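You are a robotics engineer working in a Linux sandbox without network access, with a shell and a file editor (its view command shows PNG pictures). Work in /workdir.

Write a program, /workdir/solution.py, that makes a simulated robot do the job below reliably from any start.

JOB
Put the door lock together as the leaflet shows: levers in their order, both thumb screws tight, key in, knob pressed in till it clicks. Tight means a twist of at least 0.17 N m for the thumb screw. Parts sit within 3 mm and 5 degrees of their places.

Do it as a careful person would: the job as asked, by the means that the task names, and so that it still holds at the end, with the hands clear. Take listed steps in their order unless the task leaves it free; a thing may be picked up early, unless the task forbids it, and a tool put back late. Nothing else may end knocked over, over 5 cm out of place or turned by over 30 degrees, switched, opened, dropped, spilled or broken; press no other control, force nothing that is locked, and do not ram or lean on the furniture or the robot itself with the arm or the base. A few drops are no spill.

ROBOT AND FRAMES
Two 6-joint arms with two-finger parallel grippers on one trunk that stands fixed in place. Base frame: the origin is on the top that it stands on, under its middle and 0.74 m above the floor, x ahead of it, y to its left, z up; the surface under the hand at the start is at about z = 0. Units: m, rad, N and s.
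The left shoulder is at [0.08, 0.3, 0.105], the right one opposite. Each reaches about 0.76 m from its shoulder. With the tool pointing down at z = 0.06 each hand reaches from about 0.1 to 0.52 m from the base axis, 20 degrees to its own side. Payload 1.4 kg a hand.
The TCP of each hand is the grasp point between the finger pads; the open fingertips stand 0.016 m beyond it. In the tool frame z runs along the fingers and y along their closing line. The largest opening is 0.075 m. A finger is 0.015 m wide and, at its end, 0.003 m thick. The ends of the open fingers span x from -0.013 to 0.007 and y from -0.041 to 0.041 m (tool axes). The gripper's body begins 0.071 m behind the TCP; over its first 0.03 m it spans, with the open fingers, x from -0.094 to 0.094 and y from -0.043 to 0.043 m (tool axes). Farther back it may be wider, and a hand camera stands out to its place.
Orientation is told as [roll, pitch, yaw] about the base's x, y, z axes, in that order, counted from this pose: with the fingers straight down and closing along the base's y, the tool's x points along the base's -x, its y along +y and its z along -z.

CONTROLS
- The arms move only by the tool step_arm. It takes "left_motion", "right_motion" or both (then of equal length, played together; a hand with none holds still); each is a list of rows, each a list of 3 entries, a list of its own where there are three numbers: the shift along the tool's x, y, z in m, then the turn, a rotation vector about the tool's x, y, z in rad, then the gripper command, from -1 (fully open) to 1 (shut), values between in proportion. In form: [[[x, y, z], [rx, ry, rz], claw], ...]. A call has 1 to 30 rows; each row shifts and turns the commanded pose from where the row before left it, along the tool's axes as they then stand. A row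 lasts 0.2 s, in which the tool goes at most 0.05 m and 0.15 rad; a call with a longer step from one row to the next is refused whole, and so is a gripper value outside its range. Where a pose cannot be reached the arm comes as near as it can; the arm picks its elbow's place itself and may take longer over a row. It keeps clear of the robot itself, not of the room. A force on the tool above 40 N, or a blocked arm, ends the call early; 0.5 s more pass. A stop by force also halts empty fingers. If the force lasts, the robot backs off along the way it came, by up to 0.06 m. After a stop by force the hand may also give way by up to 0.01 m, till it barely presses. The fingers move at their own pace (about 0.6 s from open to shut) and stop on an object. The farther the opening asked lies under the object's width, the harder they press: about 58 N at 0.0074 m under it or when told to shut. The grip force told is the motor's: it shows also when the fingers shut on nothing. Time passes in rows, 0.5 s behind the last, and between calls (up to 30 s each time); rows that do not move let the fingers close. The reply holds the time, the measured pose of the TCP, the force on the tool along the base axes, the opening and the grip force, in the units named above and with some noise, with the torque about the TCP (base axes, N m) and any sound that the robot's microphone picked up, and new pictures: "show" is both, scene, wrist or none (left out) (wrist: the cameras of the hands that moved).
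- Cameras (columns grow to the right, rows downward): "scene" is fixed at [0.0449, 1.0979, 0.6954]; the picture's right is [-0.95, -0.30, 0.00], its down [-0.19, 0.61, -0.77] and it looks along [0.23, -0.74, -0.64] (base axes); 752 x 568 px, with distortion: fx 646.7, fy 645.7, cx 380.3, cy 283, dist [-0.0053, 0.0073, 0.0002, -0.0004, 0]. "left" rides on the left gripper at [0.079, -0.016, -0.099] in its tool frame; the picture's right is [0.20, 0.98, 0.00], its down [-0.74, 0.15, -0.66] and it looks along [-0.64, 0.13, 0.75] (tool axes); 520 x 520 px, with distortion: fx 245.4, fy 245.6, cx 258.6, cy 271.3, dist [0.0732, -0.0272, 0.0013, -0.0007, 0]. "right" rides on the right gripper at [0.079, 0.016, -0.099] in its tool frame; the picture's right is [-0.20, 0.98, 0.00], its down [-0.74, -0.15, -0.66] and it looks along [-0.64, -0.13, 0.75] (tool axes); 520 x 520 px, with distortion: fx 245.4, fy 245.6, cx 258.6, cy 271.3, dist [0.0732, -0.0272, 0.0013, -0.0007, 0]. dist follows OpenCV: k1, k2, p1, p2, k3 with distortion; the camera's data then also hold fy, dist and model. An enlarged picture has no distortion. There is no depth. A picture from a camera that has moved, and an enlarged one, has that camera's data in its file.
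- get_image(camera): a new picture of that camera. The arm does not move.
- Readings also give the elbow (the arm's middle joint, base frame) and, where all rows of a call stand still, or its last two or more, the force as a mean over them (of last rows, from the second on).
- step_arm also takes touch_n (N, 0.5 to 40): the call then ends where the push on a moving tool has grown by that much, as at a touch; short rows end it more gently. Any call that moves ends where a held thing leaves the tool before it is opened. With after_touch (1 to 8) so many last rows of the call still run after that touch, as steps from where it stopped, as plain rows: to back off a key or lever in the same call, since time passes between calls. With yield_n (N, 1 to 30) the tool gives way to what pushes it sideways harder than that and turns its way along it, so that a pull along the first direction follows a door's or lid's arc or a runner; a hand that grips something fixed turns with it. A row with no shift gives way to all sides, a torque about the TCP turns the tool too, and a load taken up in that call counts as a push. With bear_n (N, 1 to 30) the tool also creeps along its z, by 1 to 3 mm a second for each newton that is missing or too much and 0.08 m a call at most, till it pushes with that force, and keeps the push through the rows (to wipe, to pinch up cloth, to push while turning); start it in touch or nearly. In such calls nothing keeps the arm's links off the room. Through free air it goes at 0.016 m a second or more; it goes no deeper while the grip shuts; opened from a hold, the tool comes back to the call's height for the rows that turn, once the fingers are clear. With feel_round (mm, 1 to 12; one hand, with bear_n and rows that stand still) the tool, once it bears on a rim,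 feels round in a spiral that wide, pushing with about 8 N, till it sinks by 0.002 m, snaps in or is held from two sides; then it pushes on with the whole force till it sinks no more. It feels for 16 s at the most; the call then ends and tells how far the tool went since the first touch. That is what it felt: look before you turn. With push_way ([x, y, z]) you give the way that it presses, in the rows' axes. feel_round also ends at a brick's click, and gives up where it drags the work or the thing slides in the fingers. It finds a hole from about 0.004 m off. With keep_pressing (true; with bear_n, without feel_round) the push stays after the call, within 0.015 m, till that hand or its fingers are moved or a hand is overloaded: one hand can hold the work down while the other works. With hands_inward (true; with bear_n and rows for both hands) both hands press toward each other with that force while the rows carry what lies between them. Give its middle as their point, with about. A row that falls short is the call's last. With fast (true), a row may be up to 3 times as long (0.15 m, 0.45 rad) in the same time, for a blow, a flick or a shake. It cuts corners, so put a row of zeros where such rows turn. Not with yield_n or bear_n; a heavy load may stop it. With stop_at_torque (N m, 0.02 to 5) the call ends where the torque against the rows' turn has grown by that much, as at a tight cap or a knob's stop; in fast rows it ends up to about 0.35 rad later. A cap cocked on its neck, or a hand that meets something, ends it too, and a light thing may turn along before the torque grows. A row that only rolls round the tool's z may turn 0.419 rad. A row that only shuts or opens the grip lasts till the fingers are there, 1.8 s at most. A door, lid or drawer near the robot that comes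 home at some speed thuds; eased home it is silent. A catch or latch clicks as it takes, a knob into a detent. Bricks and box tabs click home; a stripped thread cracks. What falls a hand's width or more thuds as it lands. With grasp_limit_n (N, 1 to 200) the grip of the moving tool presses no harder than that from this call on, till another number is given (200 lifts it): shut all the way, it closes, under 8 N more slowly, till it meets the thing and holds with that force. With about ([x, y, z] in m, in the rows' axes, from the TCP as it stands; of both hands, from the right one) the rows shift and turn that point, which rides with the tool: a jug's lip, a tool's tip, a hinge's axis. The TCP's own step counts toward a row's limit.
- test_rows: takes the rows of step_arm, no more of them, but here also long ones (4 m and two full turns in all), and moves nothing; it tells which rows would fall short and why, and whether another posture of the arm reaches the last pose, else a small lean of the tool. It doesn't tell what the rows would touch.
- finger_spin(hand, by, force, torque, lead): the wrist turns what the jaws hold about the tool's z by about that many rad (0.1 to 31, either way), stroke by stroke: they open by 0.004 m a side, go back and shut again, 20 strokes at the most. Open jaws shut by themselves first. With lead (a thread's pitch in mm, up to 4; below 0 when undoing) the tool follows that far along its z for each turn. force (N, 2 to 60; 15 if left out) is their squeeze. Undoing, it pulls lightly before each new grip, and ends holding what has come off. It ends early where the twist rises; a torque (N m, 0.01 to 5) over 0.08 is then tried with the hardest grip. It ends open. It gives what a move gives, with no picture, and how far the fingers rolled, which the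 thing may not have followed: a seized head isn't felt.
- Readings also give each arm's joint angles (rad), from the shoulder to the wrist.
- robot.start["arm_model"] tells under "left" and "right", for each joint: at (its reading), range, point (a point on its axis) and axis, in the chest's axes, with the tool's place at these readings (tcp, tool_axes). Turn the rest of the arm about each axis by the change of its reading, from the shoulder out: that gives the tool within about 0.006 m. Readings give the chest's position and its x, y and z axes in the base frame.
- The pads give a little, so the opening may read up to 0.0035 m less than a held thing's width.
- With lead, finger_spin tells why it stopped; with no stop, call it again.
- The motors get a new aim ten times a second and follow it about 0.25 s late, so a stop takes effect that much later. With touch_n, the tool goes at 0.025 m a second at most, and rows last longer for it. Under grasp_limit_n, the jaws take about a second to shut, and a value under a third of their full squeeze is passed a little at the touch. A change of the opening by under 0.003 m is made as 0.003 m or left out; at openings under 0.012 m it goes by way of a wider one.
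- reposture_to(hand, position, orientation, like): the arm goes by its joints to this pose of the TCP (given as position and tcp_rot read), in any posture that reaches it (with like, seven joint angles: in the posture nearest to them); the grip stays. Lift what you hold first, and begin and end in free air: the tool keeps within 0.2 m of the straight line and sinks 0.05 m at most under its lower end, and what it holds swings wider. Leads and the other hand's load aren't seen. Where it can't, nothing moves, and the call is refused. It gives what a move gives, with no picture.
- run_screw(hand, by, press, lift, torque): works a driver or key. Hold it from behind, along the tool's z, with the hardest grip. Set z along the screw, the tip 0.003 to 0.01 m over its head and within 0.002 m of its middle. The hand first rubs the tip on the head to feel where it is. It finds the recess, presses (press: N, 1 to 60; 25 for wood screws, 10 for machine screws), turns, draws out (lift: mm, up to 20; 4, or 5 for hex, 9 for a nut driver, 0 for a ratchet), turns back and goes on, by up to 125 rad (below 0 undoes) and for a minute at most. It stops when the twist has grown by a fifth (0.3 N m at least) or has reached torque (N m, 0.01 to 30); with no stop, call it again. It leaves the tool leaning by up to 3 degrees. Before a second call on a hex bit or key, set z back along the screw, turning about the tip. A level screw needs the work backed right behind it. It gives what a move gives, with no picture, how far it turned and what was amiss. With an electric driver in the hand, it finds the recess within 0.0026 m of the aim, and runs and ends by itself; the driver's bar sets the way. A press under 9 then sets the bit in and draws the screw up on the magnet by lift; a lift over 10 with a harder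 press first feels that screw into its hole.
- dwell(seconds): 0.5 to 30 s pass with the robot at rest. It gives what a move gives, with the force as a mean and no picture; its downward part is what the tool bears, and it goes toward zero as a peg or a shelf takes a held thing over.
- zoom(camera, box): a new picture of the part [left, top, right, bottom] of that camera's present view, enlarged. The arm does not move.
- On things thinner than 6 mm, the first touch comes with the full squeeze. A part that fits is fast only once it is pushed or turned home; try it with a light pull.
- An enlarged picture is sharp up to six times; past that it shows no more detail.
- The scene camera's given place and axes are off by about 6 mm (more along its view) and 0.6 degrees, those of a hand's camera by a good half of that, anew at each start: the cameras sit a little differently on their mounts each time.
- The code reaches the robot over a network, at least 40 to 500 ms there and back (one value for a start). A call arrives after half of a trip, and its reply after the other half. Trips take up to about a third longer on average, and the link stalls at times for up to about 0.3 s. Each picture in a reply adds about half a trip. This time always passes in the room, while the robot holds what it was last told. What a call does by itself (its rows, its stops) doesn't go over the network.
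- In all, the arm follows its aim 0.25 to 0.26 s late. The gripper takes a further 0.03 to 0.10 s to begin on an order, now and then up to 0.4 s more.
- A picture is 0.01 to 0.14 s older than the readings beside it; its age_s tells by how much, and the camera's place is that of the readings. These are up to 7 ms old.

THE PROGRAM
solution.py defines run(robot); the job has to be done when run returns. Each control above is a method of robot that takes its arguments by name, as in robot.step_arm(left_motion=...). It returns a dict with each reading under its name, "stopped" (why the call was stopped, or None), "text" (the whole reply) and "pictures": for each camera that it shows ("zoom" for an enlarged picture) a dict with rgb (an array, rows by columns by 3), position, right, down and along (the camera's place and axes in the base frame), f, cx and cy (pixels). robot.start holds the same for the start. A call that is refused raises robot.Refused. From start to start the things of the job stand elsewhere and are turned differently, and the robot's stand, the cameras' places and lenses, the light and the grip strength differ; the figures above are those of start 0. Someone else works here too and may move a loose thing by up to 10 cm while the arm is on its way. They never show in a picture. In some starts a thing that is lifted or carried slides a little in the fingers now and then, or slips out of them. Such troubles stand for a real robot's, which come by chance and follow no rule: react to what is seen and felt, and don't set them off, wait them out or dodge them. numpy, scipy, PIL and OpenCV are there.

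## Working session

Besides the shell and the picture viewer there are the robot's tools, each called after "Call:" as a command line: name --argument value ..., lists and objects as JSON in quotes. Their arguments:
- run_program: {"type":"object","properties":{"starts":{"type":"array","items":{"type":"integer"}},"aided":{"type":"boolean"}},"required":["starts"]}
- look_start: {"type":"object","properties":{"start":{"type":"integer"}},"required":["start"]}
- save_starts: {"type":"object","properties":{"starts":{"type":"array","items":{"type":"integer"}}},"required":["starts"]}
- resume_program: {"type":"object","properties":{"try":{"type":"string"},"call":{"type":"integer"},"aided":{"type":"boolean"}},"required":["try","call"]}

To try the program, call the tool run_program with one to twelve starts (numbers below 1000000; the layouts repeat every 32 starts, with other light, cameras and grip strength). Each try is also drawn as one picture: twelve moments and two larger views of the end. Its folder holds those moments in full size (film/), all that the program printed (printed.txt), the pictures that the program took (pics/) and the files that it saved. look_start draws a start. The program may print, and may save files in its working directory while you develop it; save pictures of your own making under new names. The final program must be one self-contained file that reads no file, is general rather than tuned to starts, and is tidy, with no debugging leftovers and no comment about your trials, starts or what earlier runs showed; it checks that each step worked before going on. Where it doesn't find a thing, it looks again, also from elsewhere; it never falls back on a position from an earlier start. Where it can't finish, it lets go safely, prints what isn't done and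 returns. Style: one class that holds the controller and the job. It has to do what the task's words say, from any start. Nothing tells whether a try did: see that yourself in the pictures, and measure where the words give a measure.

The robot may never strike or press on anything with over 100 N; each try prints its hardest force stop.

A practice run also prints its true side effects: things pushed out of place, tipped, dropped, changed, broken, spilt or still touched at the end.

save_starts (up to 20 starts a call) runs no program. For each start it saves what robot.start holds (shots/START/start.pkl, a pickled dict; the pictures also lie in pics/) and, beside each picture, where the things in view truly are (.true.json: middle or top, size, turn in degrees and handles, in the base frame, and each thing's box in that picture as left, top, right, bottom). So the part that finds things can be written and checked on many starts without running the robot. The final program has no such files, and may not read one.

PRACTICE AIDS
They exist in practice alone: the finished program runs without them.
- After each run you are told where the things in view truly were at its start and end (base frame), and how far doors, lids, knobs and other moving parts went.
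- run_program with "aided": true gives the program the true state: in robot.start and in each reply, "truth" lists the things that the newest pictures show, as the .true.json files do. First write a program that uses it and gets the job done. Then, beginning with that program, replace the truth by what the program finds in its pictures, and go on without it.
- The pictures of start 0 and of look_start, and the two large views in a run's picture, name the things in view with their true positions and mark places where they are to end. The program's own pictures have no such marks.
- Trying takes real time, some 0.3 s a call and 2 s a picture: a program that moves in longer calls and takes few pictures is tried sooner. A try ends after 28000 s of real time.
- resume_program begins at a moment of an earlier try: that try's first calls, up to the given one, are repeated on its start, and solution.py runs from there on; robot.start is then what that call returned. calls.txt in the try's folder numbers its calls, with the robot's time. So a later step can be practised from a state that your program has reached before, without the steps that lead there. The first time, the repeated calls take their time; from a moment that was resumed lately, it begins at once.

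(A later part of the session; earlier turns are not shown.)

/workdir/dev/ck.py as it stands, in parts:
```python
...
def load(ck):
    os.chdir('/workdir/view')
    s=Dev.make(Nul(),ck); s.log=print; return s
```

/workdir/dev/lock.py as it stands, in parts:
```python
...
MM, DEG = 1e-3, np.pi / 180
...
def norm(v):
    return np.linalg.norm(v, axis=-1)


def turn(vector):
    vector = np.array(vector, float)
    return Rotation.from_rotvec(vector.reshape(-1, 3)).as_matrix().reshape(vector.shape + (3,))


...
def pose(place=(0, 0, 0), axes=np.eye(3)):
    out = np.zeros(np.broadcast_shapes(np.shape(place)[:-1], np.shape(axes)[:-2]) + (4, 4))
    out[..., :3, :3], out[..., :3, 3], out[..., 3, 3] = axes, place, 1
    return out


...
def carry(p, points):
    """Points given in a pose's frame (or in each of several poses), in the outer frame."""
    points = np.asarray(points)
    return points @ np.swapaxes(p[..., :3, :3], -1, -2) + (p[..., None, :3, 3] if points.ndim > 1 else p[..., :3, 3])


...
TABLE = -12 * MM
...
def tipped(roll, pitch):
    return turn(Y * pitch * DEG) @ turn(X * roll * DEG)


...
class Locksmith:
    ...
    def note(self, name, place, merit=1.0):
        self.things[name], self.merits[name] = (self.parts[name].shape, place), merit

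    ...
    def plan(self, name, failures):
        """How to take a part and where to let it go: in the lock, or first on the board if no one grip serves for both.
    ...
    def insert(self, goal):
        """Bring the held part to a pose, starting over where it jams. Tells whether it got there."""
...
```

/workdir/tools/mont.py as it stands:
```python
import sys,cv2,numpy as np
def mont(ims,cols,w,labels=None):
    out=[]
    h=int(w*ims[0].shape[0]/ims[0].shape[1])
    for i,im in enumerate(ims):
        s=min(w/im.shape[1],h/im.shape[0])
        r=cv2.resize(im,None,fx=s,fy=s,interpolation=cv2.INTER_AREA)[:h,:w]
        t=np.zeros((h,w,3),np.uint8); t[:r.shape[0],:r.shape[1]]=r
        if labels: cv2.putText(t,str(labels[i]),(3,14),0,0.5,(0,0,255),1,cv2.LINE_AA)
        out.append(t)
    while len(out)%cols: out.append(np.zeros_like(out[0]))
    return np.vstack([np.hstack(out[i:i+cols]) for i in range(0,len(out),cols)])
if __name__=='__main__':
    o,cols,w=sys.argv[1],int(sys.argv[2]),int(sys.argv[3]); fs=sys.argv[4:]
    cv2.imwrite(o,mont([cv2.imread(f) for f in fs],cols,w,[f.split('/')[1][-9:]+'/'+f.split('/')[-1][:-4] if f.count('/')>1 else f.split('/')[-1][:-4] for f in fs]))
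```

View /workdir/view/m.jpg

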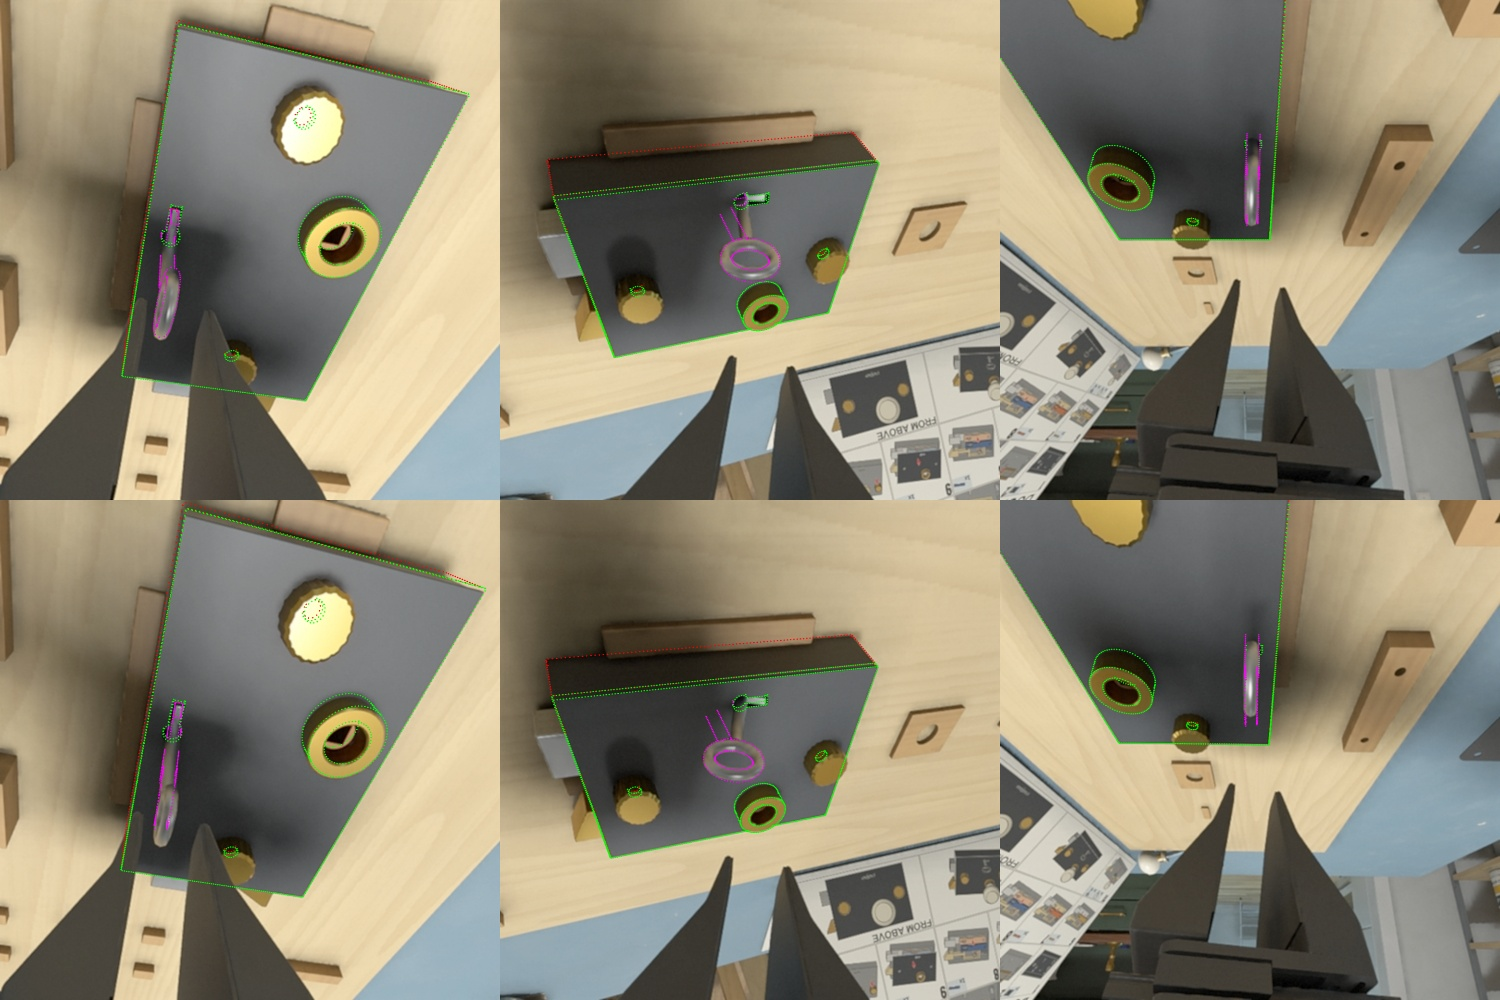

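```bash
cd /workdir; for r in runs/03[5-9]_* runs/040_*; do echo "== $r"; awk '/PLAN key/{f=1} /checkpoint key/{f=0} f' $r/log.txt | grep -E "PLAN|INSERT|SITS|locate|STRAIGHT" | cut -c1-130; awk '/PLAN key/{f=1} /checkpoint key/{f=0} f' $r/log.txt | grep -c HELD; done
```

```text
== runs/035_start81
PLAN key 0 final at [  51.3 -124.5   69.8] tip [ 0.  0. 54.] w 4.8+14 lean 4/0 goal [ -6. -41.   4.   0.   0.   0.] 0s
INSERT -> True
  locate 940 1 [-0.8  1.1 -0.8] [ 2.9 -0.4 -1.8]
SITS key True [([0.289, 0.258, 0.053], -90.0, 4)]
1
== runs/035_start94
PLAN key 0 final at [  50.4 -124.7   69.8] tip [ 0.  0. 54.] w 4.8+14 lean 5/0 goal [ -6. -41.   4.   0.   0.   0.] 0s
INSERT -> True
  locate 1335 1 [-2.3  0.2 -1.2] [-1.  -3.8 -0.3]
SITS key True [([0.291, 0.258, 0.053], -90.0, 5)]
7
== runs/036_start65
PLAN key 0 final at [  51.8 -125.    69.9] tip [ 0.  0. 54.] w 4.8+14 lean 3/0 goal [ -6. -41.   4.   0.   0.   0.] 0s
INSERT -> True
  locate 986 1 [-0.7  0.2 -1. ] [ 0.8 -2.3 -1.2]
SITS key True []
1
== runs/036_start69
PLAN key 0 final at [  50.7 -124.9   69.8] tip [ 0.  0. 54.] w 4.8+14 lean 4/0 goal [ -6. -41.   4.   0.   0.   0.] 0s
INSERT -> True
  locate 950 1 [-0.4 -0.2 -1.8] [ 0.8 -1.1 -1.2]
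SITS key True []
1
== runs/037_start96
PLAN key 0 final at [  51.5 -124.8   69.9] tip [ 0.  0. 54.] w 4.8+14 lean 4/0 goal [ -6. -41.   4.   0.   0.   0.] 0s
INSERT -> True
  locate 1117 1 [-0.1  0.7 -0.2] [ 2.2  0.8 -0.9]
SITS key True []
1
== runs/037_start98
PLAN key 0 final at [  49.4 -124.1   69.7] tip [ 0.  0. 54.] w 4.8+14 lean 5/0 goal [ -6. -41.   4.   0.   0.   0.] 0s
INSERT -> True
  locate 931 1 [-1.3 -0.3 -2.5] [ 0.7 -2.2 -1.1]
  locate 933 2 [-2.  -0.4 -0.5] [ 1.  -3.2 -1. ]
SITS key True []
0
== runs/038_start106
PLAN key 0 final at [  50.5 -124.8   69.8] tip [ 0.  0. 54.] w 4.8+14 lean 4/0 goal [ -6. -41.   4.   0.   0.   0.] 0s
INSERT -> True
  locate 935 1 [-1.8 -0.1 -0.7] [-1.1 -4.4 -0.5]
SITS key True []
1
== runs/038_start109
PLAN key 0 final at [  51.2 -124.8   69.8] tip [ 0.  0. 54.] w 4.8+14 lean 4/0 goal [ -6. -41.   4.   0.   0.   0.] 0s
INSERT -> True
  locate 911 1 [ 0.2  0.4 -1.7] [ 2.6 -0.4 -1.7]
SITS key True []
0
== runs/039_start102
PLAN key 0 final at [  51.2 -125.8   69.8] tip [ 0.  0. 54.] w 4.8+14 lean 4/0 goal [ -6. -41.   4.   0.   0.   0.] 0s
INSERT -> True
  locate 877 1 [-2.   0.1  0.1] [ 2.2 -0.7 -0.3]
SITS key True []
2
== runs/039_start104
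PLAN key 0 final at [  51.1 -124.6   69.8] tip [ 0.  0. 54.] w 4.8+14 lean 4/0 goal [ -6. -41.   4.   0.   0.   0.] 0s
INSERT -> True
  locate 933 1 [ 0.7 -0.5 -1.2] [ 0.1 -0.3 -1.3]
SITS key True []
7
== runs/039_start107
PLAN key 0 final at [  51.  -124.2   69.8] tip [ 0.  0. 54.] w 4.8+14 lean 4/0 goal [ -6. -41.   4.   0.   0.   0.] 0s
INSERT -> True
  locate 1146 1 [ 0.5 -0.2 -0.7] [-0.  -1.8 -1.7]
SITS key True []
16
== runs/039_start99
PLAN key 0 final at [  51.2 -124.9   69.8] tip [ 0.  0. 54.] w 4.8+14 lean 4/0 goal [ -6. -41.   4.   0.   0.   0.] 0s
INSERT -> True
  locate 885 1 [-0.6  1.2 -2.1] [ 2.1  1.3 -2.4]
  locate 887 2 [-2.6  0.7  0.4] [ 2.9 -1.   0.4]
SITS key True []
1
== runs/040_start135
PLAN key 0 final at [  50.5 -125.    69.8] tip [ 0.  0. 54.] w 4.8+14 lean 5/0 goal [ -6. -41.   4.   0.   0.   0.] 0s
INSERT -> True
  locate 851 1 [0.2 0.6 1. ] [ 1.2  1.2 -1.1]
SITS key True []
2
== runs/040_start137
PLAN key 0 final at [  50.  -124.2   69.7] tip [ 0.  0. 54.] w 4.8+14 lean 5/0 goal [ -6. -41.   4.   0.   0.   0.] 0s
INSERT -> True
  locate 815 1 [-0.6  0.5 -3.2] [ 2.6  0.1 -1.8]
  locate 817 2 [-2.4  0.2 -0.2] [ 2.8  0.2 -1.5]
SITS key True []
0
== runs/040_start140
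PLAN key 0 final at [  50.7 -124.3   69.8] tip [ 0.  0. 54.] w 4.8+14 lean 4/0 goal [ -6. -41.   4.   0.   0.   0.] 0s
INSERT -> True
  locate 941 1 [-2.5  0.6 -0.3] [ 3.  -0.9  0.9]
SITS key True []
1
== runs/040_start142
PLAN key 0 final at [  50.8 -124.9   69.8] tip [ 0.  0. 54.] w 4.8+14 lean 4/0 goal [ -6. -41.   4.   0.   0.   0.] 0s
INSERT -> True
  locate 835 1 [-1.7  0.3 -0.5] [ 2.9 -1.2  0.9]
SITS key True []
1
```

```bash
cd /workdir; for r in 039_start104 040_start135; do echo == $r; awk '/PLAN key/{f=1} /checkpoint key/{f=0} f' runs/$r/log.txt | grep -E "WATCH|dip|see_grip|grasp" | cut -c1-100 | awk 'NR<75'; done
```

```text
== 039_start104
  grasp 804 key score 0.52 n 176 [1.  0.5 0.4] [ 0.4 -0.2 -0.4]
  grasp 807 key score 0.55 n 163 [ 0.1 -0.6 -0.3] [-0.2  0.6  0.1]
  see_grip 818 key score 0.53 n 211 [ 1.5  0.3 -2. ] [-0.8 -0.9 -0.5]
  see_grip 821 key score 0.55 n 212 [0.1 0.  0. ] [0.1 0.  0. ]
  WATCH 821 off [-2.1 -1.  33.3] [ 7.3 -3.  -0.1] L [-0.3 -0.1 -1.1] 
  see_grip 822 key score 0.52 n 209 [-0.1 -0.1  0. ] [0.1 0.  0.1]
  WATCH 822 off [-2.  -1.1 33.3] [ 7.2 -3.  -0.2] L [0.  0.1 0. ] 
  dip 15 -> 18  lag 11
  see_grip 825 key score 0.53 n 209 [-0.1  0.   0.1] [-0.   0.1  0.3]
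  WATCH 825 off [ 0.5 -0.5 29.5] [ 6.5 -3.1 -0.4] L [ 0.3 -0.1  0.3] 
  see_grip 827 key score 0.53 n 209 [0.1 0.  0. ] [-0.  -0.1 -0.4]
  WATCH 827 off [ 1.   1.  29.4] [ 6.9 -3.2  0.5] L [-0.4  0.3 -0.3] 
  see_grip 829 key score 0.48 n 209 [-0.1 -0.   0.1] [ 0.1  0.1 -0. ]
  WATCH 829 off [ 1.5  1.4 29.5] [ 6.8 -3.2 -0.1] L [ 0.1 -0.2 -0. ] 
  see_grip 831 key score 0.56 n 210 [ 0.1  0.  -0. ] [-0.1  0.1  0.1]
  WATCH 831 off [ 0.2  0.5 29.7] [ 6.6 -2.9 -0.3] L [ 0.5 -0.3  0.1] 
  see_grip 832 key score 0.49 n 211 [-0.  -0.   0.1] [ 0.1 -0.1 -0.1]
  WATCH 832 off [ 0.3  0.4 29.6] [ 6.5 -3.  -0.2] L [ 0. -0. -0.] 
  dip 31 -> 38  lag 8
  see_grip 835 key score 0.53 n 207 [-0.3  0.  -0. ] [-0.1 -0.  -0. ]
  WATCH 835 off [ 0.6  0.  21.9] [ 4.9 -2.4 -0.3] L [-0.6  0.4  0. ] 
  dip 27 -> 31  lag 9
  see_grip 838 key score 0.51 n 186 [-0.2 -0.  -0. ] [ 0.  -0.   0.4]
  WATCH 838 off [ 1.3 -0.1 15.1] [ 3.5 -2.  -0.1] L [ 0.8 -0.2  0.3] 
  dip 32 -> 30  lag 10
  WATCH 841 off [ 1.1 -0.   9.1] [ 2.4 -1.5 -0. ] L [-0.2  0.1 -0. ] 
  dip 28 -> 26  lag 14
  WATCH 844 off [1.  0.  2.8] [ 1.5 -1.1  0.1] L [ 0.5  0.3 -0.4] 
  dip 31 -> 24 HELD lag 26
  WATCH 848 off [ 0.4 -0.2  3.5] [ 0.  -0.5 -0.4] L [-0.4 -0.4  0.9] 
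  dip 31 -> 2 HELD lag 38
  WATCH 851 off [ 0.5 -0.5  3.5] [-0.1 -0.4 -0.3] L [0.3 0.2 0.2] 
  dip -18 -> -20  lag -19
  WATCH 854 off [1.  0.8 7.4] [ 0.7 -0.8 -0.4] L [-0.5  0.  -0.5] 
  WATCH 856 off [0.7 0.5 6.2] [ 0.7 -0.8 -0.1] L [0.2 0.3 0.2] 
  WATCH 858 off [0.8 0.6 5.4] [ 1.  -0.8  0.1] L [ 0.1  0.1 -0.7] 
  WATCH 860 off [0.7 0.3 5.2] [ 1.  -0.8  0.1] L [-0.1  0.   0. ] 
  WATCH 862 off [0.7 0.5 5.4] [ 0.8 -0.8 -0.1] L [ 0.6 -0.3  0.3] 
  WATCH 863 off [0.7 0.4 5.6] [ 0.6 -0.8 -0.1] L [-0.1 -0.1  0.3] 
  dip 29 -> 25 HELD lag 36
  WATCH 867 off [ 0.6 -0.8  3.1] [-0.3 -0.3 -0.4] L [-0.2 -0.   0.1] 
  dip 28 -> 2 HELD lag 38
  WATCH 870 off [ 0.1 -0.5  3.1] [-0.3 -0.  -0.3] L [-0.4  0.4 -0.1] 
  dip -18 -> -19  lag -19
  WATCH 873 off [ 0.3 -0.6  3.6] [ 0.1 -0.3 -0.6] L [ 0.8 -0.1 -0.2] 
  dip -17 -> -33  lag -10
  WATCH 877 off [0.8 1.5 7.9] [ 2.3 -1.  -0.2] L [ 0.  -0.1 -1.1] 
  WATCH 879 off [0.5 0.6 8.5] [ 2.1 -1.  -0.1] L [-0.2 -0.3  0.7] 
  WATCH 881 off [0.5 1.1 8.4] [ 2.2 -1.  -0.1] L [ 0.1 -0.1 -0.1] 
  WATCH 883 off [0.5 1.1 8.4] [ 2.2 -1.  -0. ] L [-0.   0.   0.1] 
  WATCH 885 off [0.5 1.1 8.4] [ 2.2 -1.   0.1] L [-0.3  0.  -0.1] 
  WATCH 887 off [0.4 1.  8.5] [ 2.2 -1.   0.2] L [-0.4 -0.1  0.1] 
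  WATCH 889 off [0.4 1.2 8.3] [ 2.2 -1.  -0. ] L [-0.   0.3 -0.2] 
  WATCH 891 off [0.4 1.1 8.3] [ 2.3 -1.   0.1] L [ 0.1 -0.3  0.2] 
  WATCH 893 off [0.4 1.2 8.3] [ 2.1 -1.  -0.1] L [ 0.4  0.1 -0.3] 
  dip 39 -> 37  lag 32
  WATCH 898 off [-0.4  0.1  3.5] [ 0.2 -0.2 -0.4] L [ 0.1 -0.2  1.4] 
  dip 29 -> 14 HELD lag 36
  WATCH 902 off [-0.8  0.2  3. ] [-0.1  0.2 -0.4] L [-0.   0.3 -0.3] 
  dip 29 -> 3 HELD lag 37
  WATCH 905 off [-1.   0.1  2.9] [-0.2  0.4 -0.4] L [-0.1  0.1 -0.2] 
  dip -20 -> -21  lag -20
  WATCH 908 off [-1.   0.2  4.1] [ 0.3  0.1 -0.5] L [ 0.1 -0.  -0.3] 
  dip -14 -> -26  lag -19
  WATCH 913 off [-0.   1.2  6.7] [ 1.8 -0.6 -0.1] L [ 0.3  0.4 -0.8] 
  WATCH 915 off [-0.2  0.6  6.9] [ 1.6 -0.6 -0.1] L [-0.1 -0.   0.4] 
  WATCH 917 off [-0.2  0.7  6.7] [ 1.6 -0.6 -0.1] L [-0.1 -0.  -0.1] 
  WATCH 919 off [-0.1  0.1  6.6] [ 1.5 -0.7 -0.1] L [-0.1  0.  -0. ] 
  WATCH 921 off [ 0.1 -0.1  6.4] [ 1.6 -0.7 -0. ] L [-0.7 -0.2 -0. ] 
  WATCH 922 off [ 0.1 -0.1  6.5] [ 1.5 -0.7 -0. ] L [-0.  -0.   0.1] 
  dip 31 -> 29  lag 11
  WATCH 924 off [ 0.8 -0.4  0.9] [-0.1 -0.4 -0.1] L [0.6 0.1 0.8] 
  dip 18 -> 18 HELD lag 25
  WATCH 928 off [ 0.7 -0.1 -0.6] [-0.4 -0.1 -0.1] L [-0.1  0.1 -0.2] 
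== 040_start135
  grasp 791 key score 0.44 n 166 [1.1 0.7 0.6] [ 0.4 -0.8 -0.5]
  grasp 794 key score 0.38 n 167 [-0.1  0.2 -0.9] [ 0.  -1.1  0.1]
  see_grip 804 key score 0.41 n 200 [ 1.9  0.3 -1.7] [-0.2  2.6 -0.7]
  see_grip 807 key score 0.40 n 199 [ 0.2 -0.1 -0.1] [0.1 0.1 0.3]
  WATCH 807 off [-2.3  0.5 35.2] [ 7.6 -3.1 -0.5] L [-0.2  0.  -0.4] 
  see_grip 808 key score 0.40 n 198 [ 0.  -0.  -0.1] [ 0.1 -0.   0.2]
  WATCH 808 off [-2.3  0.4 35.3] [ 7.5 -3.1 -0.7] L [0.  0.  0.1] 
  dip 23 -> 24  lag 13
  see_grip 811 key score 0.41 n 196 [ 0.1 -0.1 -0.1] [-0.   0.1 -0.1]
  WATCH 811 off [ 0.7 -0.2 29.8] [ 6.3 -3.5 -0.1] L [-0.4  0.2  0.2] 
  see_grip 813 key score 0.38 n 197 [ 0.   0.  -0.1] [-0.   0.1  0.3]
  WATCH 813 off [ 1.2  1.4 29.9] [ 6.6 -3.4 -0.4] L [-0.  -0.1 -0.6] 
  see_grip 815 key score 0.42 n 198 [ 0.1  0.  -0.1] [-0.  -0.4 -0.6]
  WATCH 815 off [ 0.7  0.1 29.9] [ 6.4 -3.7  0.5] L [-0.1  0.   0.2] 
  see_grip 817 key score 0.35 n 201 [ 0.1 -0.   0. ] [ 0.1 -0.3  0.3]
  WATCH 817 off [ 0.4  0.1 30. ] [ 6.3 -3.9 -0.2] L [ 0.2 -0.2 -0. ] 
  see_grip 819 key score 0.36 n 203 [-0.   0.  -0.1] [-0.1 -0.1 -0.2]
  WATCH 819 off [ 0.2  1.  30.4] [ 6.6 -3.9  0.2] L [-0.1  0.2  0.2] 
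  see_grip 820 key score 0.35 n 204 [-0.   0.  -0.1] [ 0.1  0.  -0.3]
  WATCH 820 off [ 0.2  1.  30.5] [ 6.5 -3.8  0.5] L [ 0.  0. -0.] 
  dip 36 -> 37  lag 12
  see_grip 823 key score 0.41 n 194 [ 0.2 -0.   0. ] [-0.2  0.1  0.4]
  WATCH 823 off [-0.7 -0.8 22.8] [ 4.7 -3.1  0.2] L [0.1 0.2 0.1] 
  dip 30 -> 33  lag 7
  see_grip 826 key score 0.38 n 176 [-0.1  0.1 -0.3] [ 0.3  0.9 -0.7]
  WATCH 826 off [-0.3 -0.6 16.2] [ 3.2 -1.8  0.8] L [-0.6 -0.3 -0.5] 
  dip 29 -> 30  lag 10
  WATCH 829 off [-0.5 -0.6 10.2] [ 2.  -1.3  0.4] L [0.2 0.1 0.3] 
  dip 32 -> 35  lag 11
  WATCH 833 off [-0.1 -0.6  2.9] [ 0.7 -0.9  0.3] L [ 0.7  0.2 -0.4] 
  dip 30 -> 30  lag 30
  WATCH 838 off [ 0.1 -0.6  1.3] [-0.5 -0.2  0.2] L [-0.7  0.1  0.7] 
  dip 20 -> 9 HELD lag 38
  WATCH 842 off [ 0.  -0.5  1.2] [-0.8 -0.   0.9] L [ 0.7 -0.1  0.3] 
  dip 22 -> 4 HELD lag 38
  WATCH 846 off [-0.8  0.4  0.9] [-0.4  0.3  0.1] L [ 0.4  0.3 -0.6] 
```

```bash
cd /workdir; python - <<'E'
import cv2,numpy as np,glob,os
R='runs/041_start144/pics/'
T=[]
for n in (919,926,929,934,943,961,973,1001,1013,1023,1029,1050):
    im=cv2.imread(glob.glob(R+'%d_zoom.png'%n)[0]); s=im.shape[0]/320
    x,y=int(112*s),int(165*s); c=im[y-int(50*s):y+int(55*s),x-int(30*s):x+int(30*s)]
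    c=cv2.resize(c,(240,420),interpolation=cv2.INTER_CUBIC); c=(255*(c/255.)**.55).astype(np.uint8); cv2.putText(c,str(n),(3,18),0,.6,(0,0,255),1); T.append(c)
cv2.imwrite('view/m.jpg',np.vstack([np.hstack(T[:6]),np.hstack(T[6:])]))
E
```

```text
(no output)
```

View /workdir/view/m.jpg

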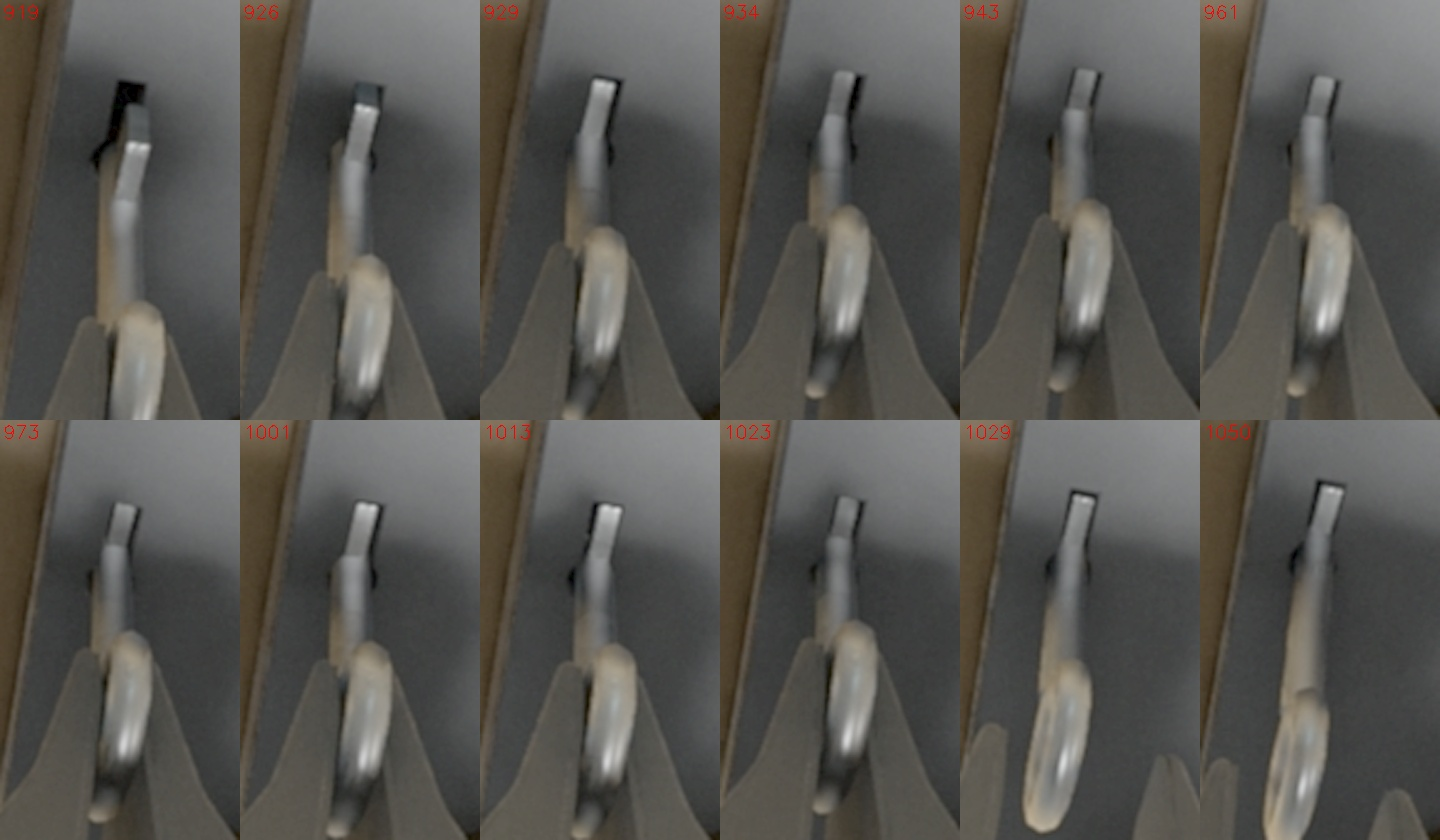

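```bash
cd /workdir; cat dev/ck.py tools/t_plan.py; ls runs/040_start142/ runs/041_start147 | head -50; cat dev/d.py | head -60
```

```text
from harness import *
class Nul:
    Refused=Exception
    def __init__(s): s.start={}
def load(ck):
    os.chdir('/workdir/view')
    s=Dev.make(Nul(),ck); s.log=print; return s
import sys; sys.path.insert(0,'/workdir/dev')
from ck import *
s=load('/workdir/'+sys.argv[1]); s.keep=lambda *a:0; s.limits[2,0]=STRETCHED; s.allowed=lambda p:True
for n in sys.argv[2:]:
    print(pp(s.things[n][1])); s.plan(n,0)
runs/040_start142/:
calls.txt
ck_blue_lever.pkl
ck_brass_lever.pkl
ck_copper_lever.pkl
ck_cover.pkl
ck_dead_bolt.pkl
ck_first_screw.pkl
ck_follower.pkl
ck_found.pkl
ck_key.pkl
ck_knob.pkl
ck_latch_bolt.pkl
ck_lock.pkl
ck_second_screw.pkl
ck_spring.pkl
ck_tight_first_screw.pkl
ck_tight_second_screw.pkl
film
film.png
id
log.txt
ov
pics
printed.txt
solution.py

runs/041_start147:
calls.txt
film
film.png
pics
printed.txt
solution.py
import sys,pickle,glob,time; sys.path.insert(0,'/workdir/dev'); sys.path.insert(0,'/workdir/tools')
from lock import *
from mont import mont
np.set_printoptions(precision=2,suppress=True,linewidth=200)
def draw(view,items=(),others=(),scale=1,gamma=1.0,crop=None,rad=10):
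    im=(255*(view.rgb[...,::-1]/255.)**gamma).astype(np.uint8)
    im=cv2.resize(im,None,fx=scale,fy=scale,interpolation=cv2.INTER_CUBIC); allp=[]
    items=list(items)
    for k,(sh,p) in enumerate(items):
        pts,_=outline(sh,p,view.pose[:3,3],list(others)+[it for j,it in enumerate(items) if j!=k and not it[0].members])
        if not len(pts): continue
        px,d=project(view,pts); px=((px+.5)*scale-.5)[d>.01]
        if k==0: allp=px
        for x,y in px:
            if abs(x)<1e4 and abs(y)<1e4: cv2.circle(im,(int(x*16),int(y*16)),rad,[(0,0,255),(0,255,0),(255,0,255),(255,255,0)][k%4],-1,cv2.LINE_AA,4)
    if crop and len(allp):
        c=(allp.min(0)+allp.max(0))/2; h=int((allp.max(0)-allp.min(0)).max()/2+crop); im=cv2.getRectSubPix(im,(2*h,2*h),tuple(c))
    return im
def ortho(view,place,xr,yr,z,res=8,grid=10,gamma=1.0):
    xs=np.arange(xr[0],xr[1],1/res); ys=np.arange(yr[1],yr[0],-1/res)
    P=np.stack([*np.meshgrid(xs,ys),np.full((len(ys),len(xs)),z)],-1)*MM
    im=cv2.remap(view.rgb[...,::-1].copy(),project(view,carry(place,P))[0].astype(np.float32),None,cv2.INTER_CUBIC)
    im=(255*(im/255.)**gamma).astype(np.uint8); o=im.copy()
    if not grid: return im
    for x in range(int(np.ceil(xr[0]/grid))*grid,xr[1],grid):
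        u=int((x-xr[0])*res); cv2.line(o,(u,0),(u,9999),(0,255,255),1); cv2.putText(im,str(x),(u+1,10),0,.4,(0,0,255),1);cv2.putText(o,str(x),(u+1,10),0,.4,(0,0,255),1)
    for y in range(int(np.ceil(yr[0]/grid))*grid,yr[1],grid):
        v=int((yr[1]-y)*res); cv2.line(o,(0,v),(9999,v),(0,255,255),1); cv2.putText(im,str(y),(0,v-1),0,.4,(0,0,255),1);cv2.putText(o,str(y),(0,v-1),0,.4,(0,0,255),1)
    return cv2.addWeighted(im,.75,o,.25,0)
def save(im,n='m'): cv2.imwrite('/workdir/view/%s.jpg'%n,im,[cv2.IMWRITE_JPEG_QUALITY,88])
def pp(p): return np.r_[p[:3,3]*1e3,np.degrees(turn_of(p))]

NAMES={'latch bolt':'latch bolt','spindle follower':'follower','coil spring':'spring','dead bolt':'dead bolt','brass lock lever':'brass lever','copper lock lever':'copper lever','blued lock lever':'blue lever','lock cover':'cover','door key':'key','thumb screw':'first screw','door knob':'knob'}
_S=[]
def smith(start):
    import copy
    s=Locksmith.__new__(Locksmith)
    import lock
    if not _S: _S.append((lock_parts(),board_shapes(),[finger_shape(1),finger_shape(-1)]))
    a,b,c=lock.lock_parts,lock.board_shapes,lock.finger_shape
    lock.lock_parts=lambda:_S[0][0]; lock.finger_shape=lambda k:_S[0][2][k<0]
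    s.__init__(NS(start=start)); lock.lock_parts,lock.finger_shape=a,c
    return s
def survey(start):
    f=sorted(glob.glob('/workdir/runs/*_start%d/survey.pkl'%start))[-1]; D=NS(**pickle.load(open(f,'rb')))
    s=smith(D.start); s.stand,s.flaws,s.sightings,s.mount_seen=D.stand,D.flaws,[x if len(x)==5 else (*x[:3],s.case.middle,x[3]) for x in D.sightings],D.mount_seen
    s.fixed=[(b,np.eye(4)) for b in [s.case]+_S[0][1]]
    s.foot=s.stand @ pose(s.points[0] * (1, 1, 0))
    s.bounds = [(block(-42, 42, -42, 42, 0, 140), s.foot), (block(-38, 38, -102, 102, 0, 22), s.foot),(block(-440, 10, -5, 200, -5, 300), pose(-.01*X)@LEAFLET)]
    D.s=s; D.views=[]
    for o in D.out:
        v=make_view(o['pic']); v.raw=v.pose; v.q=o['q']; v.way=o['way']; v.tag=o['tag']; v.thing=o.get('thing'); v.gap=o['gap']
        v.pose=o['pose'] if o['tag']=='cal' or o.get('anchored') else s.arm(v.q,v.way)[0]@s.lens(); D.views.append(v)
    D.true=[(NAMES[n],carry(D.W,t['centre']),t) for n,ts in D.truth.items() if n in NAMES for t in ts]
    return D
```

```bash
cd /workdir; ls runs/041_start147/film | tail -5; python tools/mont.py view/m.jpg 2 700 $(ls runs/041_start147/film/* | tail -1) $(ls runs/041_start149/film/* | tail -1)
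```

```text
07_1300s.png
08_1601s.png
09_1972s.png
10_2305s.png
11_2832s.png
```

View /workdir/view/m.jpg

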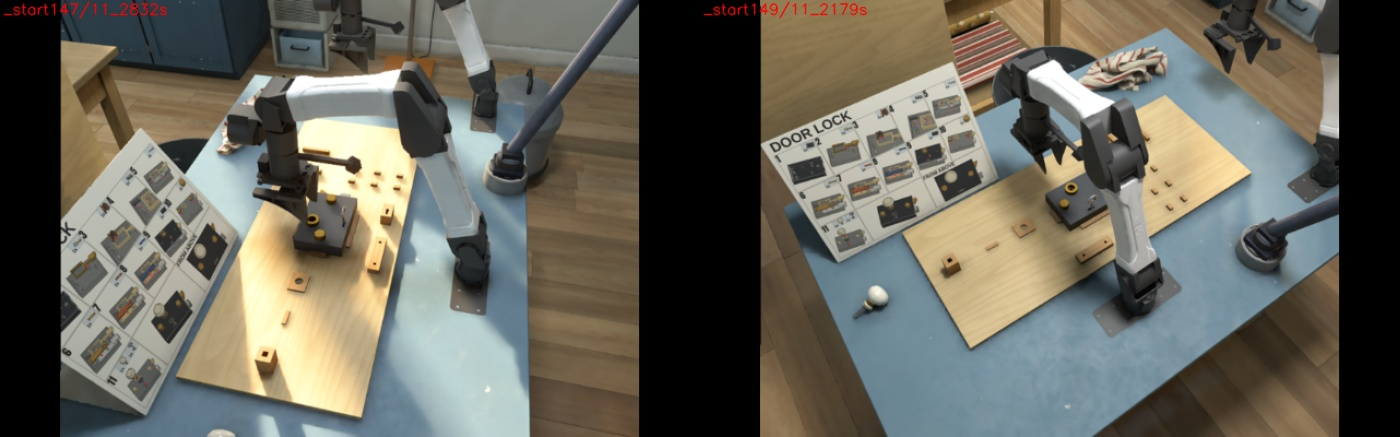

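```bash
cd /workdir; cat > tools/t_far.py <<'E'
import sys; sys.path.insert(0,'/workdir/dev')
from ck import *
s=load('/workdir/'+sys.argv[1]); s.keep=lambda *a:0; s.allowed=lambda p:True
print('foot',s.foot[:3,3]*1e3, 'stand',pp(s.stand),'leaflet',pp(s.bounds[-1][1]))
K=s.parts['knob']
def lying(ball,heading):
    R=turn(Z*heading*DEG)@tipped(0,-73)   # spindle points along heading
    p=pose((0,0,0),R); c=carry(p,(0,0,.067)); low=carry(p,K.shape.skin)[:,2].min()
    b=carry(s.stand,(*ball,0)); return pose((b[0]-c[0],b[1]-c[1],TABLE-low))@p
for ball in [(.41,.74),(.368,.76),(.3,.8),(.2,.82),(.35,.82),(.4,.82),(.3,.87)]:
  for h in (180,90,0,270):
    s.note('knob',lying(ball,h)); print(ball,h,'r %.3f'%norm((carry(s.things['knob'][1],(0,0,.067))-s.foot[:3,3])[:2]),end=' ')
    s.plan('knob',0)
E
python tools/t_far.py runs/040_start142/ck_key.pkl 2>&1 | cut -c1-170
```

```text
foot [ -62.  -262.7  -12. ] stand [ 236.3 -330.3  -12.     0.     0.    88.5] leaflet [-79.7 191.3  -8.7 -29.   -0.5   1.5]
(0.41, 0.74) 180 r 0.562 PLAN knob NONE [-557.1   98.4   -8.9  107.1   -0.   144.7]
(0.41, 0.74) 90 r 0.562 PLAN knob NONE [-493.   162.5   -8.9   56.6  -56.6   76.5]
(0.41, 0.74) 0 r 0.562 PLAN knob 0 STAGE at [-489.    98.4   16.4] tip [ 8.6  0.  69.8] w 46.0+14 lean 35/35 goal [-280.  -45.    4.   75.   43. -101.] 4s
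(0.41, 0.74) 270 r 0.562 PLAN knob 0 STAGE at [-493.    93.5   15.7] tip [ 8.   0.  71.1] w 46.0+14 lean 44/44 goal [-320. -115.    4.  -38.   66.   51.] 4s
(0.368, 0.76) 180 r 0.554 PLAN knob NONE [-578.2   56.9   -8.9  107.1   -0.   144.7]
(0.368, 0.76) 90 r 0.554 PLAN knob 0 final at [-513.4   52.7   16.2] tip [-0.9 -5.2 59.7] w 46.0+14 lean 38/36 goal [-20.  26.   6.   0.   0. 180.] 1s
(0.368, 0.76) 0 r 0.554 PLAN knob 0 STAGE at [-510.1   56.9   16.4] tip [ 8.6  0.  69.8] w 46.0+14 lean 35/35 goal [-280.  -45.    4.   75.   43. -101.] 4s
(0.368, 0.76) 270 r 0.554 PLAN knob 0 STAGE at [-512.9   53.9   16.9] tip [ 8.8  1.5 68.4] w 46.0+14 lean 28/28 goal [-320. -115.    4.  -38.   66.   51.] 4s
(0.3, 0.8) 180 r 0.555 PLAN knob NONE [-619.9  -10.    -8.9  107.1   -0.   144.7]
(0.3, 0.8) 90 r 0.555 PLAN knob 0 final at [-555.8  -14.3   16.3] tip [ 5.3  0.  59.7] w 46.0+14 lean 37/36 goal [-20.  26.   6.   0.   0.  90.] 1s
(0.3, 0.8) 0 r 0.555 PLAN knob 0 STAGE at [-551.8  -10.    16.4] tip [ 8.6  0.  69.8] w 46.0+14 lean 35/35 goal [-280.  -45.    4.   75.   43. -101.] 4s
(0.3, 0.8) 270 r 0.555 PLAN knob 0 STAGE at [-555.8  -14.1   16.4] tip [ 8.6  0.  69.8] w 46.0+14 lean 35/35 goal [-280.  -45.    4.   75.   43. -101.] 4s
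(0.2, 0.82) 180 r 0.539 PLAN knob NONE [-642.4 -109.5   -8.9  107.1   -0.   144.7]
(0.2, 0.82) 90 r 0.539 PLAN knob 0 final at [-577.7 -113.7   16.2] tip [-0.9 -5.2 59.7] w 46.0+14 lean 38/36 goal [-20.  26.   6.   0.   0. 180.] 1s
(0.2, 0.82) 0 r 0.539 PLAN knob 0 STAGE at [-575.3 -109.5   17. ] tip [ 8.9  0.  68.4] w 46.0+14 lean 26/26 goal [-280.  -45.    4.   75.   43. -101.] 4s
(0.2, 0.82) 270 r 0.539 PLAN knob 0 STAGE at [-577.2 -110.4   17.5] tip [ 8.8  1.5 65.6] w 46.0+14 lean 13/13 goal [-335. -100.    4.  -19.   71.   26.] 4s
(0.35, 0.82) 180 r 0.595 PLAN knob NONE [-638.6   40.4   -8.9  107.1   -0.   144.7]
(0.35, 0.82) 90 r 0.595 PLAN knob 0 final at [-573.8   36.2   16.2] tip [-0.9 -5.2 59.7] w 46.0+14 lean 38/36 goal [-20.  26.   6.   0.   0. 180.] 2s
(0.35, 0.82) 0 r 0.595 PLAN knob 0 STAGE at [-569.7   40.4   15.7] tip [ 8.   0.  71.1] w 46.0+14 lean 44/44 goal [-320. -115.    4.  -38.   66.   51.] 4s
(0.35, 0.82) 270 r 0.595 PLAN knob 0 STAGE at [-573.5   35.6   15.6] tip [ 7.9  1.4 71.1] w 46.0+14 lean 45/45 goal [-320. -115.    4.  -38.   66.   51.] 3s
(0.4, 0.82) 180 r 0.621 PLAN knob NONE [-637.3   90.4   -8.9  107.1   -0.   144.7]
(0.4, 0.82) 90 r 0.621 PLAN knob 0 final at [-571.9   86.1   16. ] tip [-1.8 -5.  59.7] w 46.0+14 lean 40/36 goal [-20.  26.   6.   0.   0. 180.] 2s
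(0.4, 0.82) 0 r 0.621 PLAN knob 0 STAGE at [-567.7   90.4   14.9] tip [ 7.3  0.  72.3] w 46.0+14 lean 53/53 goal [-320. -115.    4.  -38.   66.   51.] 3s
(0.4, 0.82) 270 r 0.621 PLAN knob 0 STAGE at [-571.1   85.7   15.3] tip [ 7.5  2.7 71.1] w 46.0+14 lean 48/48 goal [-320. -115.    4.  -38.   66.   51.] 3s
(0.3, 0.87) 180 r 0.619 PLAN knob NONE [-689.9   -8.3   -8.9  107.1   -0.   144.7]
(0.3, 0.87) 90 r 0.619 PLAN knob NONE [-625.8   55.8   -8.9   56.6  -56.6   76.5]
(0.3, 0.87) 0 r 0.619 PLAN knob 0 STAGE at [-620.9   -8.3   15.7] tip [ 8.   0.  71.1] w 46.0+14 lean 44/44 goal [-320. -115.    4.  -38.   66.   51.] 4s
(0.3, 0.87) 270 r 0.619 PLAN knob 0 STAGE at [-623.4  -11.2   16.6] tip [ 8.4  3.  68.4] w 46.0+14 lean 33/33 goal [-335. -100.    4.  -19.   71.   26.] 4s
```

```bash
cd /workdir; grep -n "^def " src/p1_shapes.py src/p3_vision.py; sed -n '/^def joined/,/^def distance/p' src/p1_shapes.py | head -40; sed -n '/^def outline/,/^def [a-z]*(/p' src/p1_shapes.py src/p3_vision.py | head -40; sed -n '/^def in_sight/,/^def [a-z]*(/p' src/p1_shapes.py src/p3_vision.py| head -30; sed -n '/^def track/,/^def [a-z]*(/p' src/p3_vision.py; cat tools/sub.py
```

```text
src/p1_shapes.py:3:def rect(x0, x1, y0, y1):
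src/p1_shapes.py:7:def prism(ring, z0, z1, cut=False, top=None):
src/p1_shapes.py:13:def lathe(profile, at=(0, 0), cut=False):
src/p1_shapes.py:20:def wire(line, radius):
src/p1_shapes.py:25:def post(x, y, a, b, z0, z1, z2, chamfer):
src/p1_shapes.py:30:def within(solid, p):
src/p1_shapes.py:45:def filled(solids, points):
src/p1_shapes.py:53:def along(a, b, pitch):
src/p1_shapes.py:58:def solid_edges(solid, pitch):
src/p1_shapes.py:83:def build(solids, pitch=1.2, cell=0.5):
src/p1_shapes.py:111:def thinned(points, spacing):
src/p1_shapes.py:116:def block(x0, x1, y0, y1, z0, z1):
src/p1_shapes.py:120:def joined(members, middle, size):
src/p1_shapes.py:125:def in_core(shape, cells):
src/p1_shapes.py:129:def distance(shape, points, most):
src/p1_shapes.py:139:def hidden(shape, points, eye):
src/p1_shapes.py:157:def in_sight(points, eye, things):
src/p1_shapes.py:170:def outline(shape, place, eye, others=(), most=None):
src/p3_vision.py:3:def pose_of(picture):
src/p3_vision.py:7:def make_view(picture):
src/p3_vision.py:19:def edge_tensor(rgb):
src/p3_vision.py:26:def altered(view, **changes):
src/p3_vision.py:30:def blanked(view, mask, points, radius):
src/p3_vision.py:38:def px_per_mm(view, point):
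src/p3_vision.py:42:def disc(width):
src/p3_vision.py:46:def sharp(view):
src/p3_vision.py:51:def coiled(view, point):
src/p3_vision.py:60:def project(view, points):
src/p3_vision.py:65:def sight(view, pixels):
src/p3_vision.py:71:def ground(view, pixels, height=0.0):
src/p3_vision.py:77:def in_picture(view, pixels):
src/p3_vision.py:82:def edge_strength(tensor, nx, ny):
src/p3_vision.py:89:def edge_peaks(view, points, normals, reach):
src/p3_vision.py:101:def refine(view, shape, place, prior, others=(), widths=(4, 2, 1, 0.7), expected=None, most=None):
src/p3_vision.py:125:def edge_maps(view, shrink):
src/p3_vision.py:137:def slide(view, shape, places, reach, others=(), shrink=3, level=False):
src/p3_vision.py:161:def track(view, shape, expected, shift, angle, others):
src/p3_vision.py:174:def hue_at(view, shape, place, others):
src/p3_vision.py:186:def lying_about(shape, rests, fold, spot):
def joined(members, middle, size):
    """One shape out of several (shape, pose), for finding them together."""
    return NS(members=members, middle=middle, size=size)


def in_core(shape, cells):
    return shape.core.ravel()[np.ravel_multi_index(cells.astype(np.int32).T, shape.core.shape, mode='clip')]


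def distance(shape, points, most):
def outline(shape, place, eye, others=(), most=None):
    """The shape's edge points that the eye sees, with the normals of their planes of sight, in the outer frame."""
    if shape.members:
        each = [(member, place @ where) for member, where in shape.members]
        found = [outline(*it, eye, [*others, *each[:i], *each[i + 1:]], most) for i, it in enumerate(each)]
        return tuple(np.vstack(v) for v in zip(*found))
    e = carry(inv(place), eye)
    every = 1 + (len(shape.edge) + 2 * len(shape.radius)) // most if most else 1
    points = shape.edge[::every]
    normals = np.cross(unit(points - e), shape.way[::every])
    keep = norm(normals) > 0.25
    points, normals = points[keep], unit(normals[keep])
    if len(shape.radius):
        centre, axis, radius, slope = (v[::every] for v in (shape.centre, shape.axis, shape.radius, shape.slope))
        height = np.sum((e - centre) * axis, 1)
        out = e - centre - height[:, None] * axis
        cos = ((radius - slope * height) / np.maximum(norm(out), 1e-9))[:, None]
        keep = np.abs(cos[:, 0]) < 0.97
        aside = np.sqrt(1 - np.minimum(cos ** 2, 1)) * np.cross(axis, unit(out))
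        for side in (cos * unit(out) + aside, cos * unit(out) - aside):
            points = np.vstack([points, (centre + radius[:, None] * side)[keep]])
            normals = np.vstack([normals, unit(side + slope[:, None] * axis)[keep]])
    keep = ~hidden(shape, points, e)
    points, normals = carry(place, points[keep]), normals[keep] @ place[:3, :3].T
    keep = in_sight(points, eye, others)
    return points[keep], normals[keep]


# ---------------------------------------------------------------- pictures

def pose_of(picture):
    return pose(picture['position'], squared_up(np.c_[picture['right'], picture['down'], picture['along']]))


def make_view(picture):
    """A picture without distortion, its camera's pose and the strength and direction of its edges."""
    rgb, f, centre = picture['rgb'], picture['f'], np.array([picture['cx'], picture['cy']])
    if 'dist' in picture:
        lens, plain = (np.array([[f, 0, centre[0]], [0, fy, centre[1]], [0, 0, 1]]) for fy in (picture['fy'], f))
        rgb = cv2.undistort(rgb, lens, np.array(picture['dist'], float), None, plain)
def in_sight(points, eye, things):
    """Which points none of the things (shape, pose) hides."""
    out = np.ones(len(points), bool)
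    if len(points):
        way = unit(points.mean(0) - eye)
        cone = np.arccos(np.clip(unit(points - eye) @ way, -1, 1).min())
    for shape, place in things:
        middle = carry(place, shape.middle) - eye
        if out.any() and np.arccos(min(unit(middle) @ way, 1)) < cone + 2 * np.arctan(shape.size / 2 / norm(middle)):
            out[out] = ~hidden(shape, carry(inv(place), points[out]), carry(inv(place), eye))
    return out


def outline(shape, place, eye, others=(), most=None):
def track(view, shape, expected, shift, angle, others):
    """The best fit of a shape near an expected pose, with doubts in mm and degrees."""
    middle, prior = carry(expected, shape.middle), spread(shift, angle)
    ray = unit(middle - view.pose[:3, 3])
    steps = (0, -1, 1, -2, 2)[:1 + 2 * min(int(np.max(angle) * DEG * shape.size / 0.004), 2)]
    depths = (0, -1, 1)[:1 + 2 * (np.max(shift) > 3)]
    guesses = [nudged(expected, np.r_[ray * d * np.max(shift) * MM, ray * a * np.max(angle) * DEG], middle)
               for a in steps for d in depths]
    starts = [expected] + [place for _, place in slide(view, shape, guesses, 2.5 * np.max(shift) * MM, others)[:3]]
    fits = [refine(view, shape, place, prior, others, (5, 3, 1.5), expected, 600) for place in starts]
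    return refine(view, shape, max(fits, key=lambda fit: fit.score).pose, prior, others, (1.5, 1, 0.7), expected)


def hue_at(view, shape, place, others):
    """The hue (degrees) of a shape's visible skin, or None where glare or greyness hides it."""
    points = carry(place, shape.skin)
    pixels = project(view, points[in_sight(points, view.pose[:3, 3], [(shape, place), *others])])[0]
    x, y = np.round(pixels[in_picture(view, pixels)]).astype(int).T
    colours = view.rgb[y, x]
    plain = (colours.max(1) < 248) & (np.ptp(colours, axis=1) > 0.2 * colours.max(1) + 5)
    if plain.sum() < max(10, 0.2 * len(plain)):
        return None
    return 2.0 * np.median(cv2.cvtColor(colours[None, plain], cv2.COLOR_RGB2HSV)[0, :, 0])


def lying_about(shape, rests, fold, spot):
    """Poses in which a shape may lie on a spot."""
    out = []
    for rest in rests:
        points = shape.skin @ rest.T
        place = pose(spot - np.r_[(rest @ shape.middle)[:2], points[:, 2].min()], rest)
        span = 2 * np.pi / (fold if abs(rest[2, 2]) > 0.99 else 1)
        count = max(1, int(np.ceil(span * max(norm(np.ptp(points, axis=0)[:2]), 0.045) / 0.011)))
        out.append(nudged(place, np.outer(np.arange(count) * span / count, np.eye(6)[5]), spot))
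    return out


def sub(p,*pairs):
    s=open('/workdir/'+p).read()
    for a,b in zip(pairs[::2],pairs[1::2]):
        assert s.count(a)==1,(p,a,s.count(a))
        s=s.replace(a,b)
    open('/workdir/'+p,'w').write(s)
```

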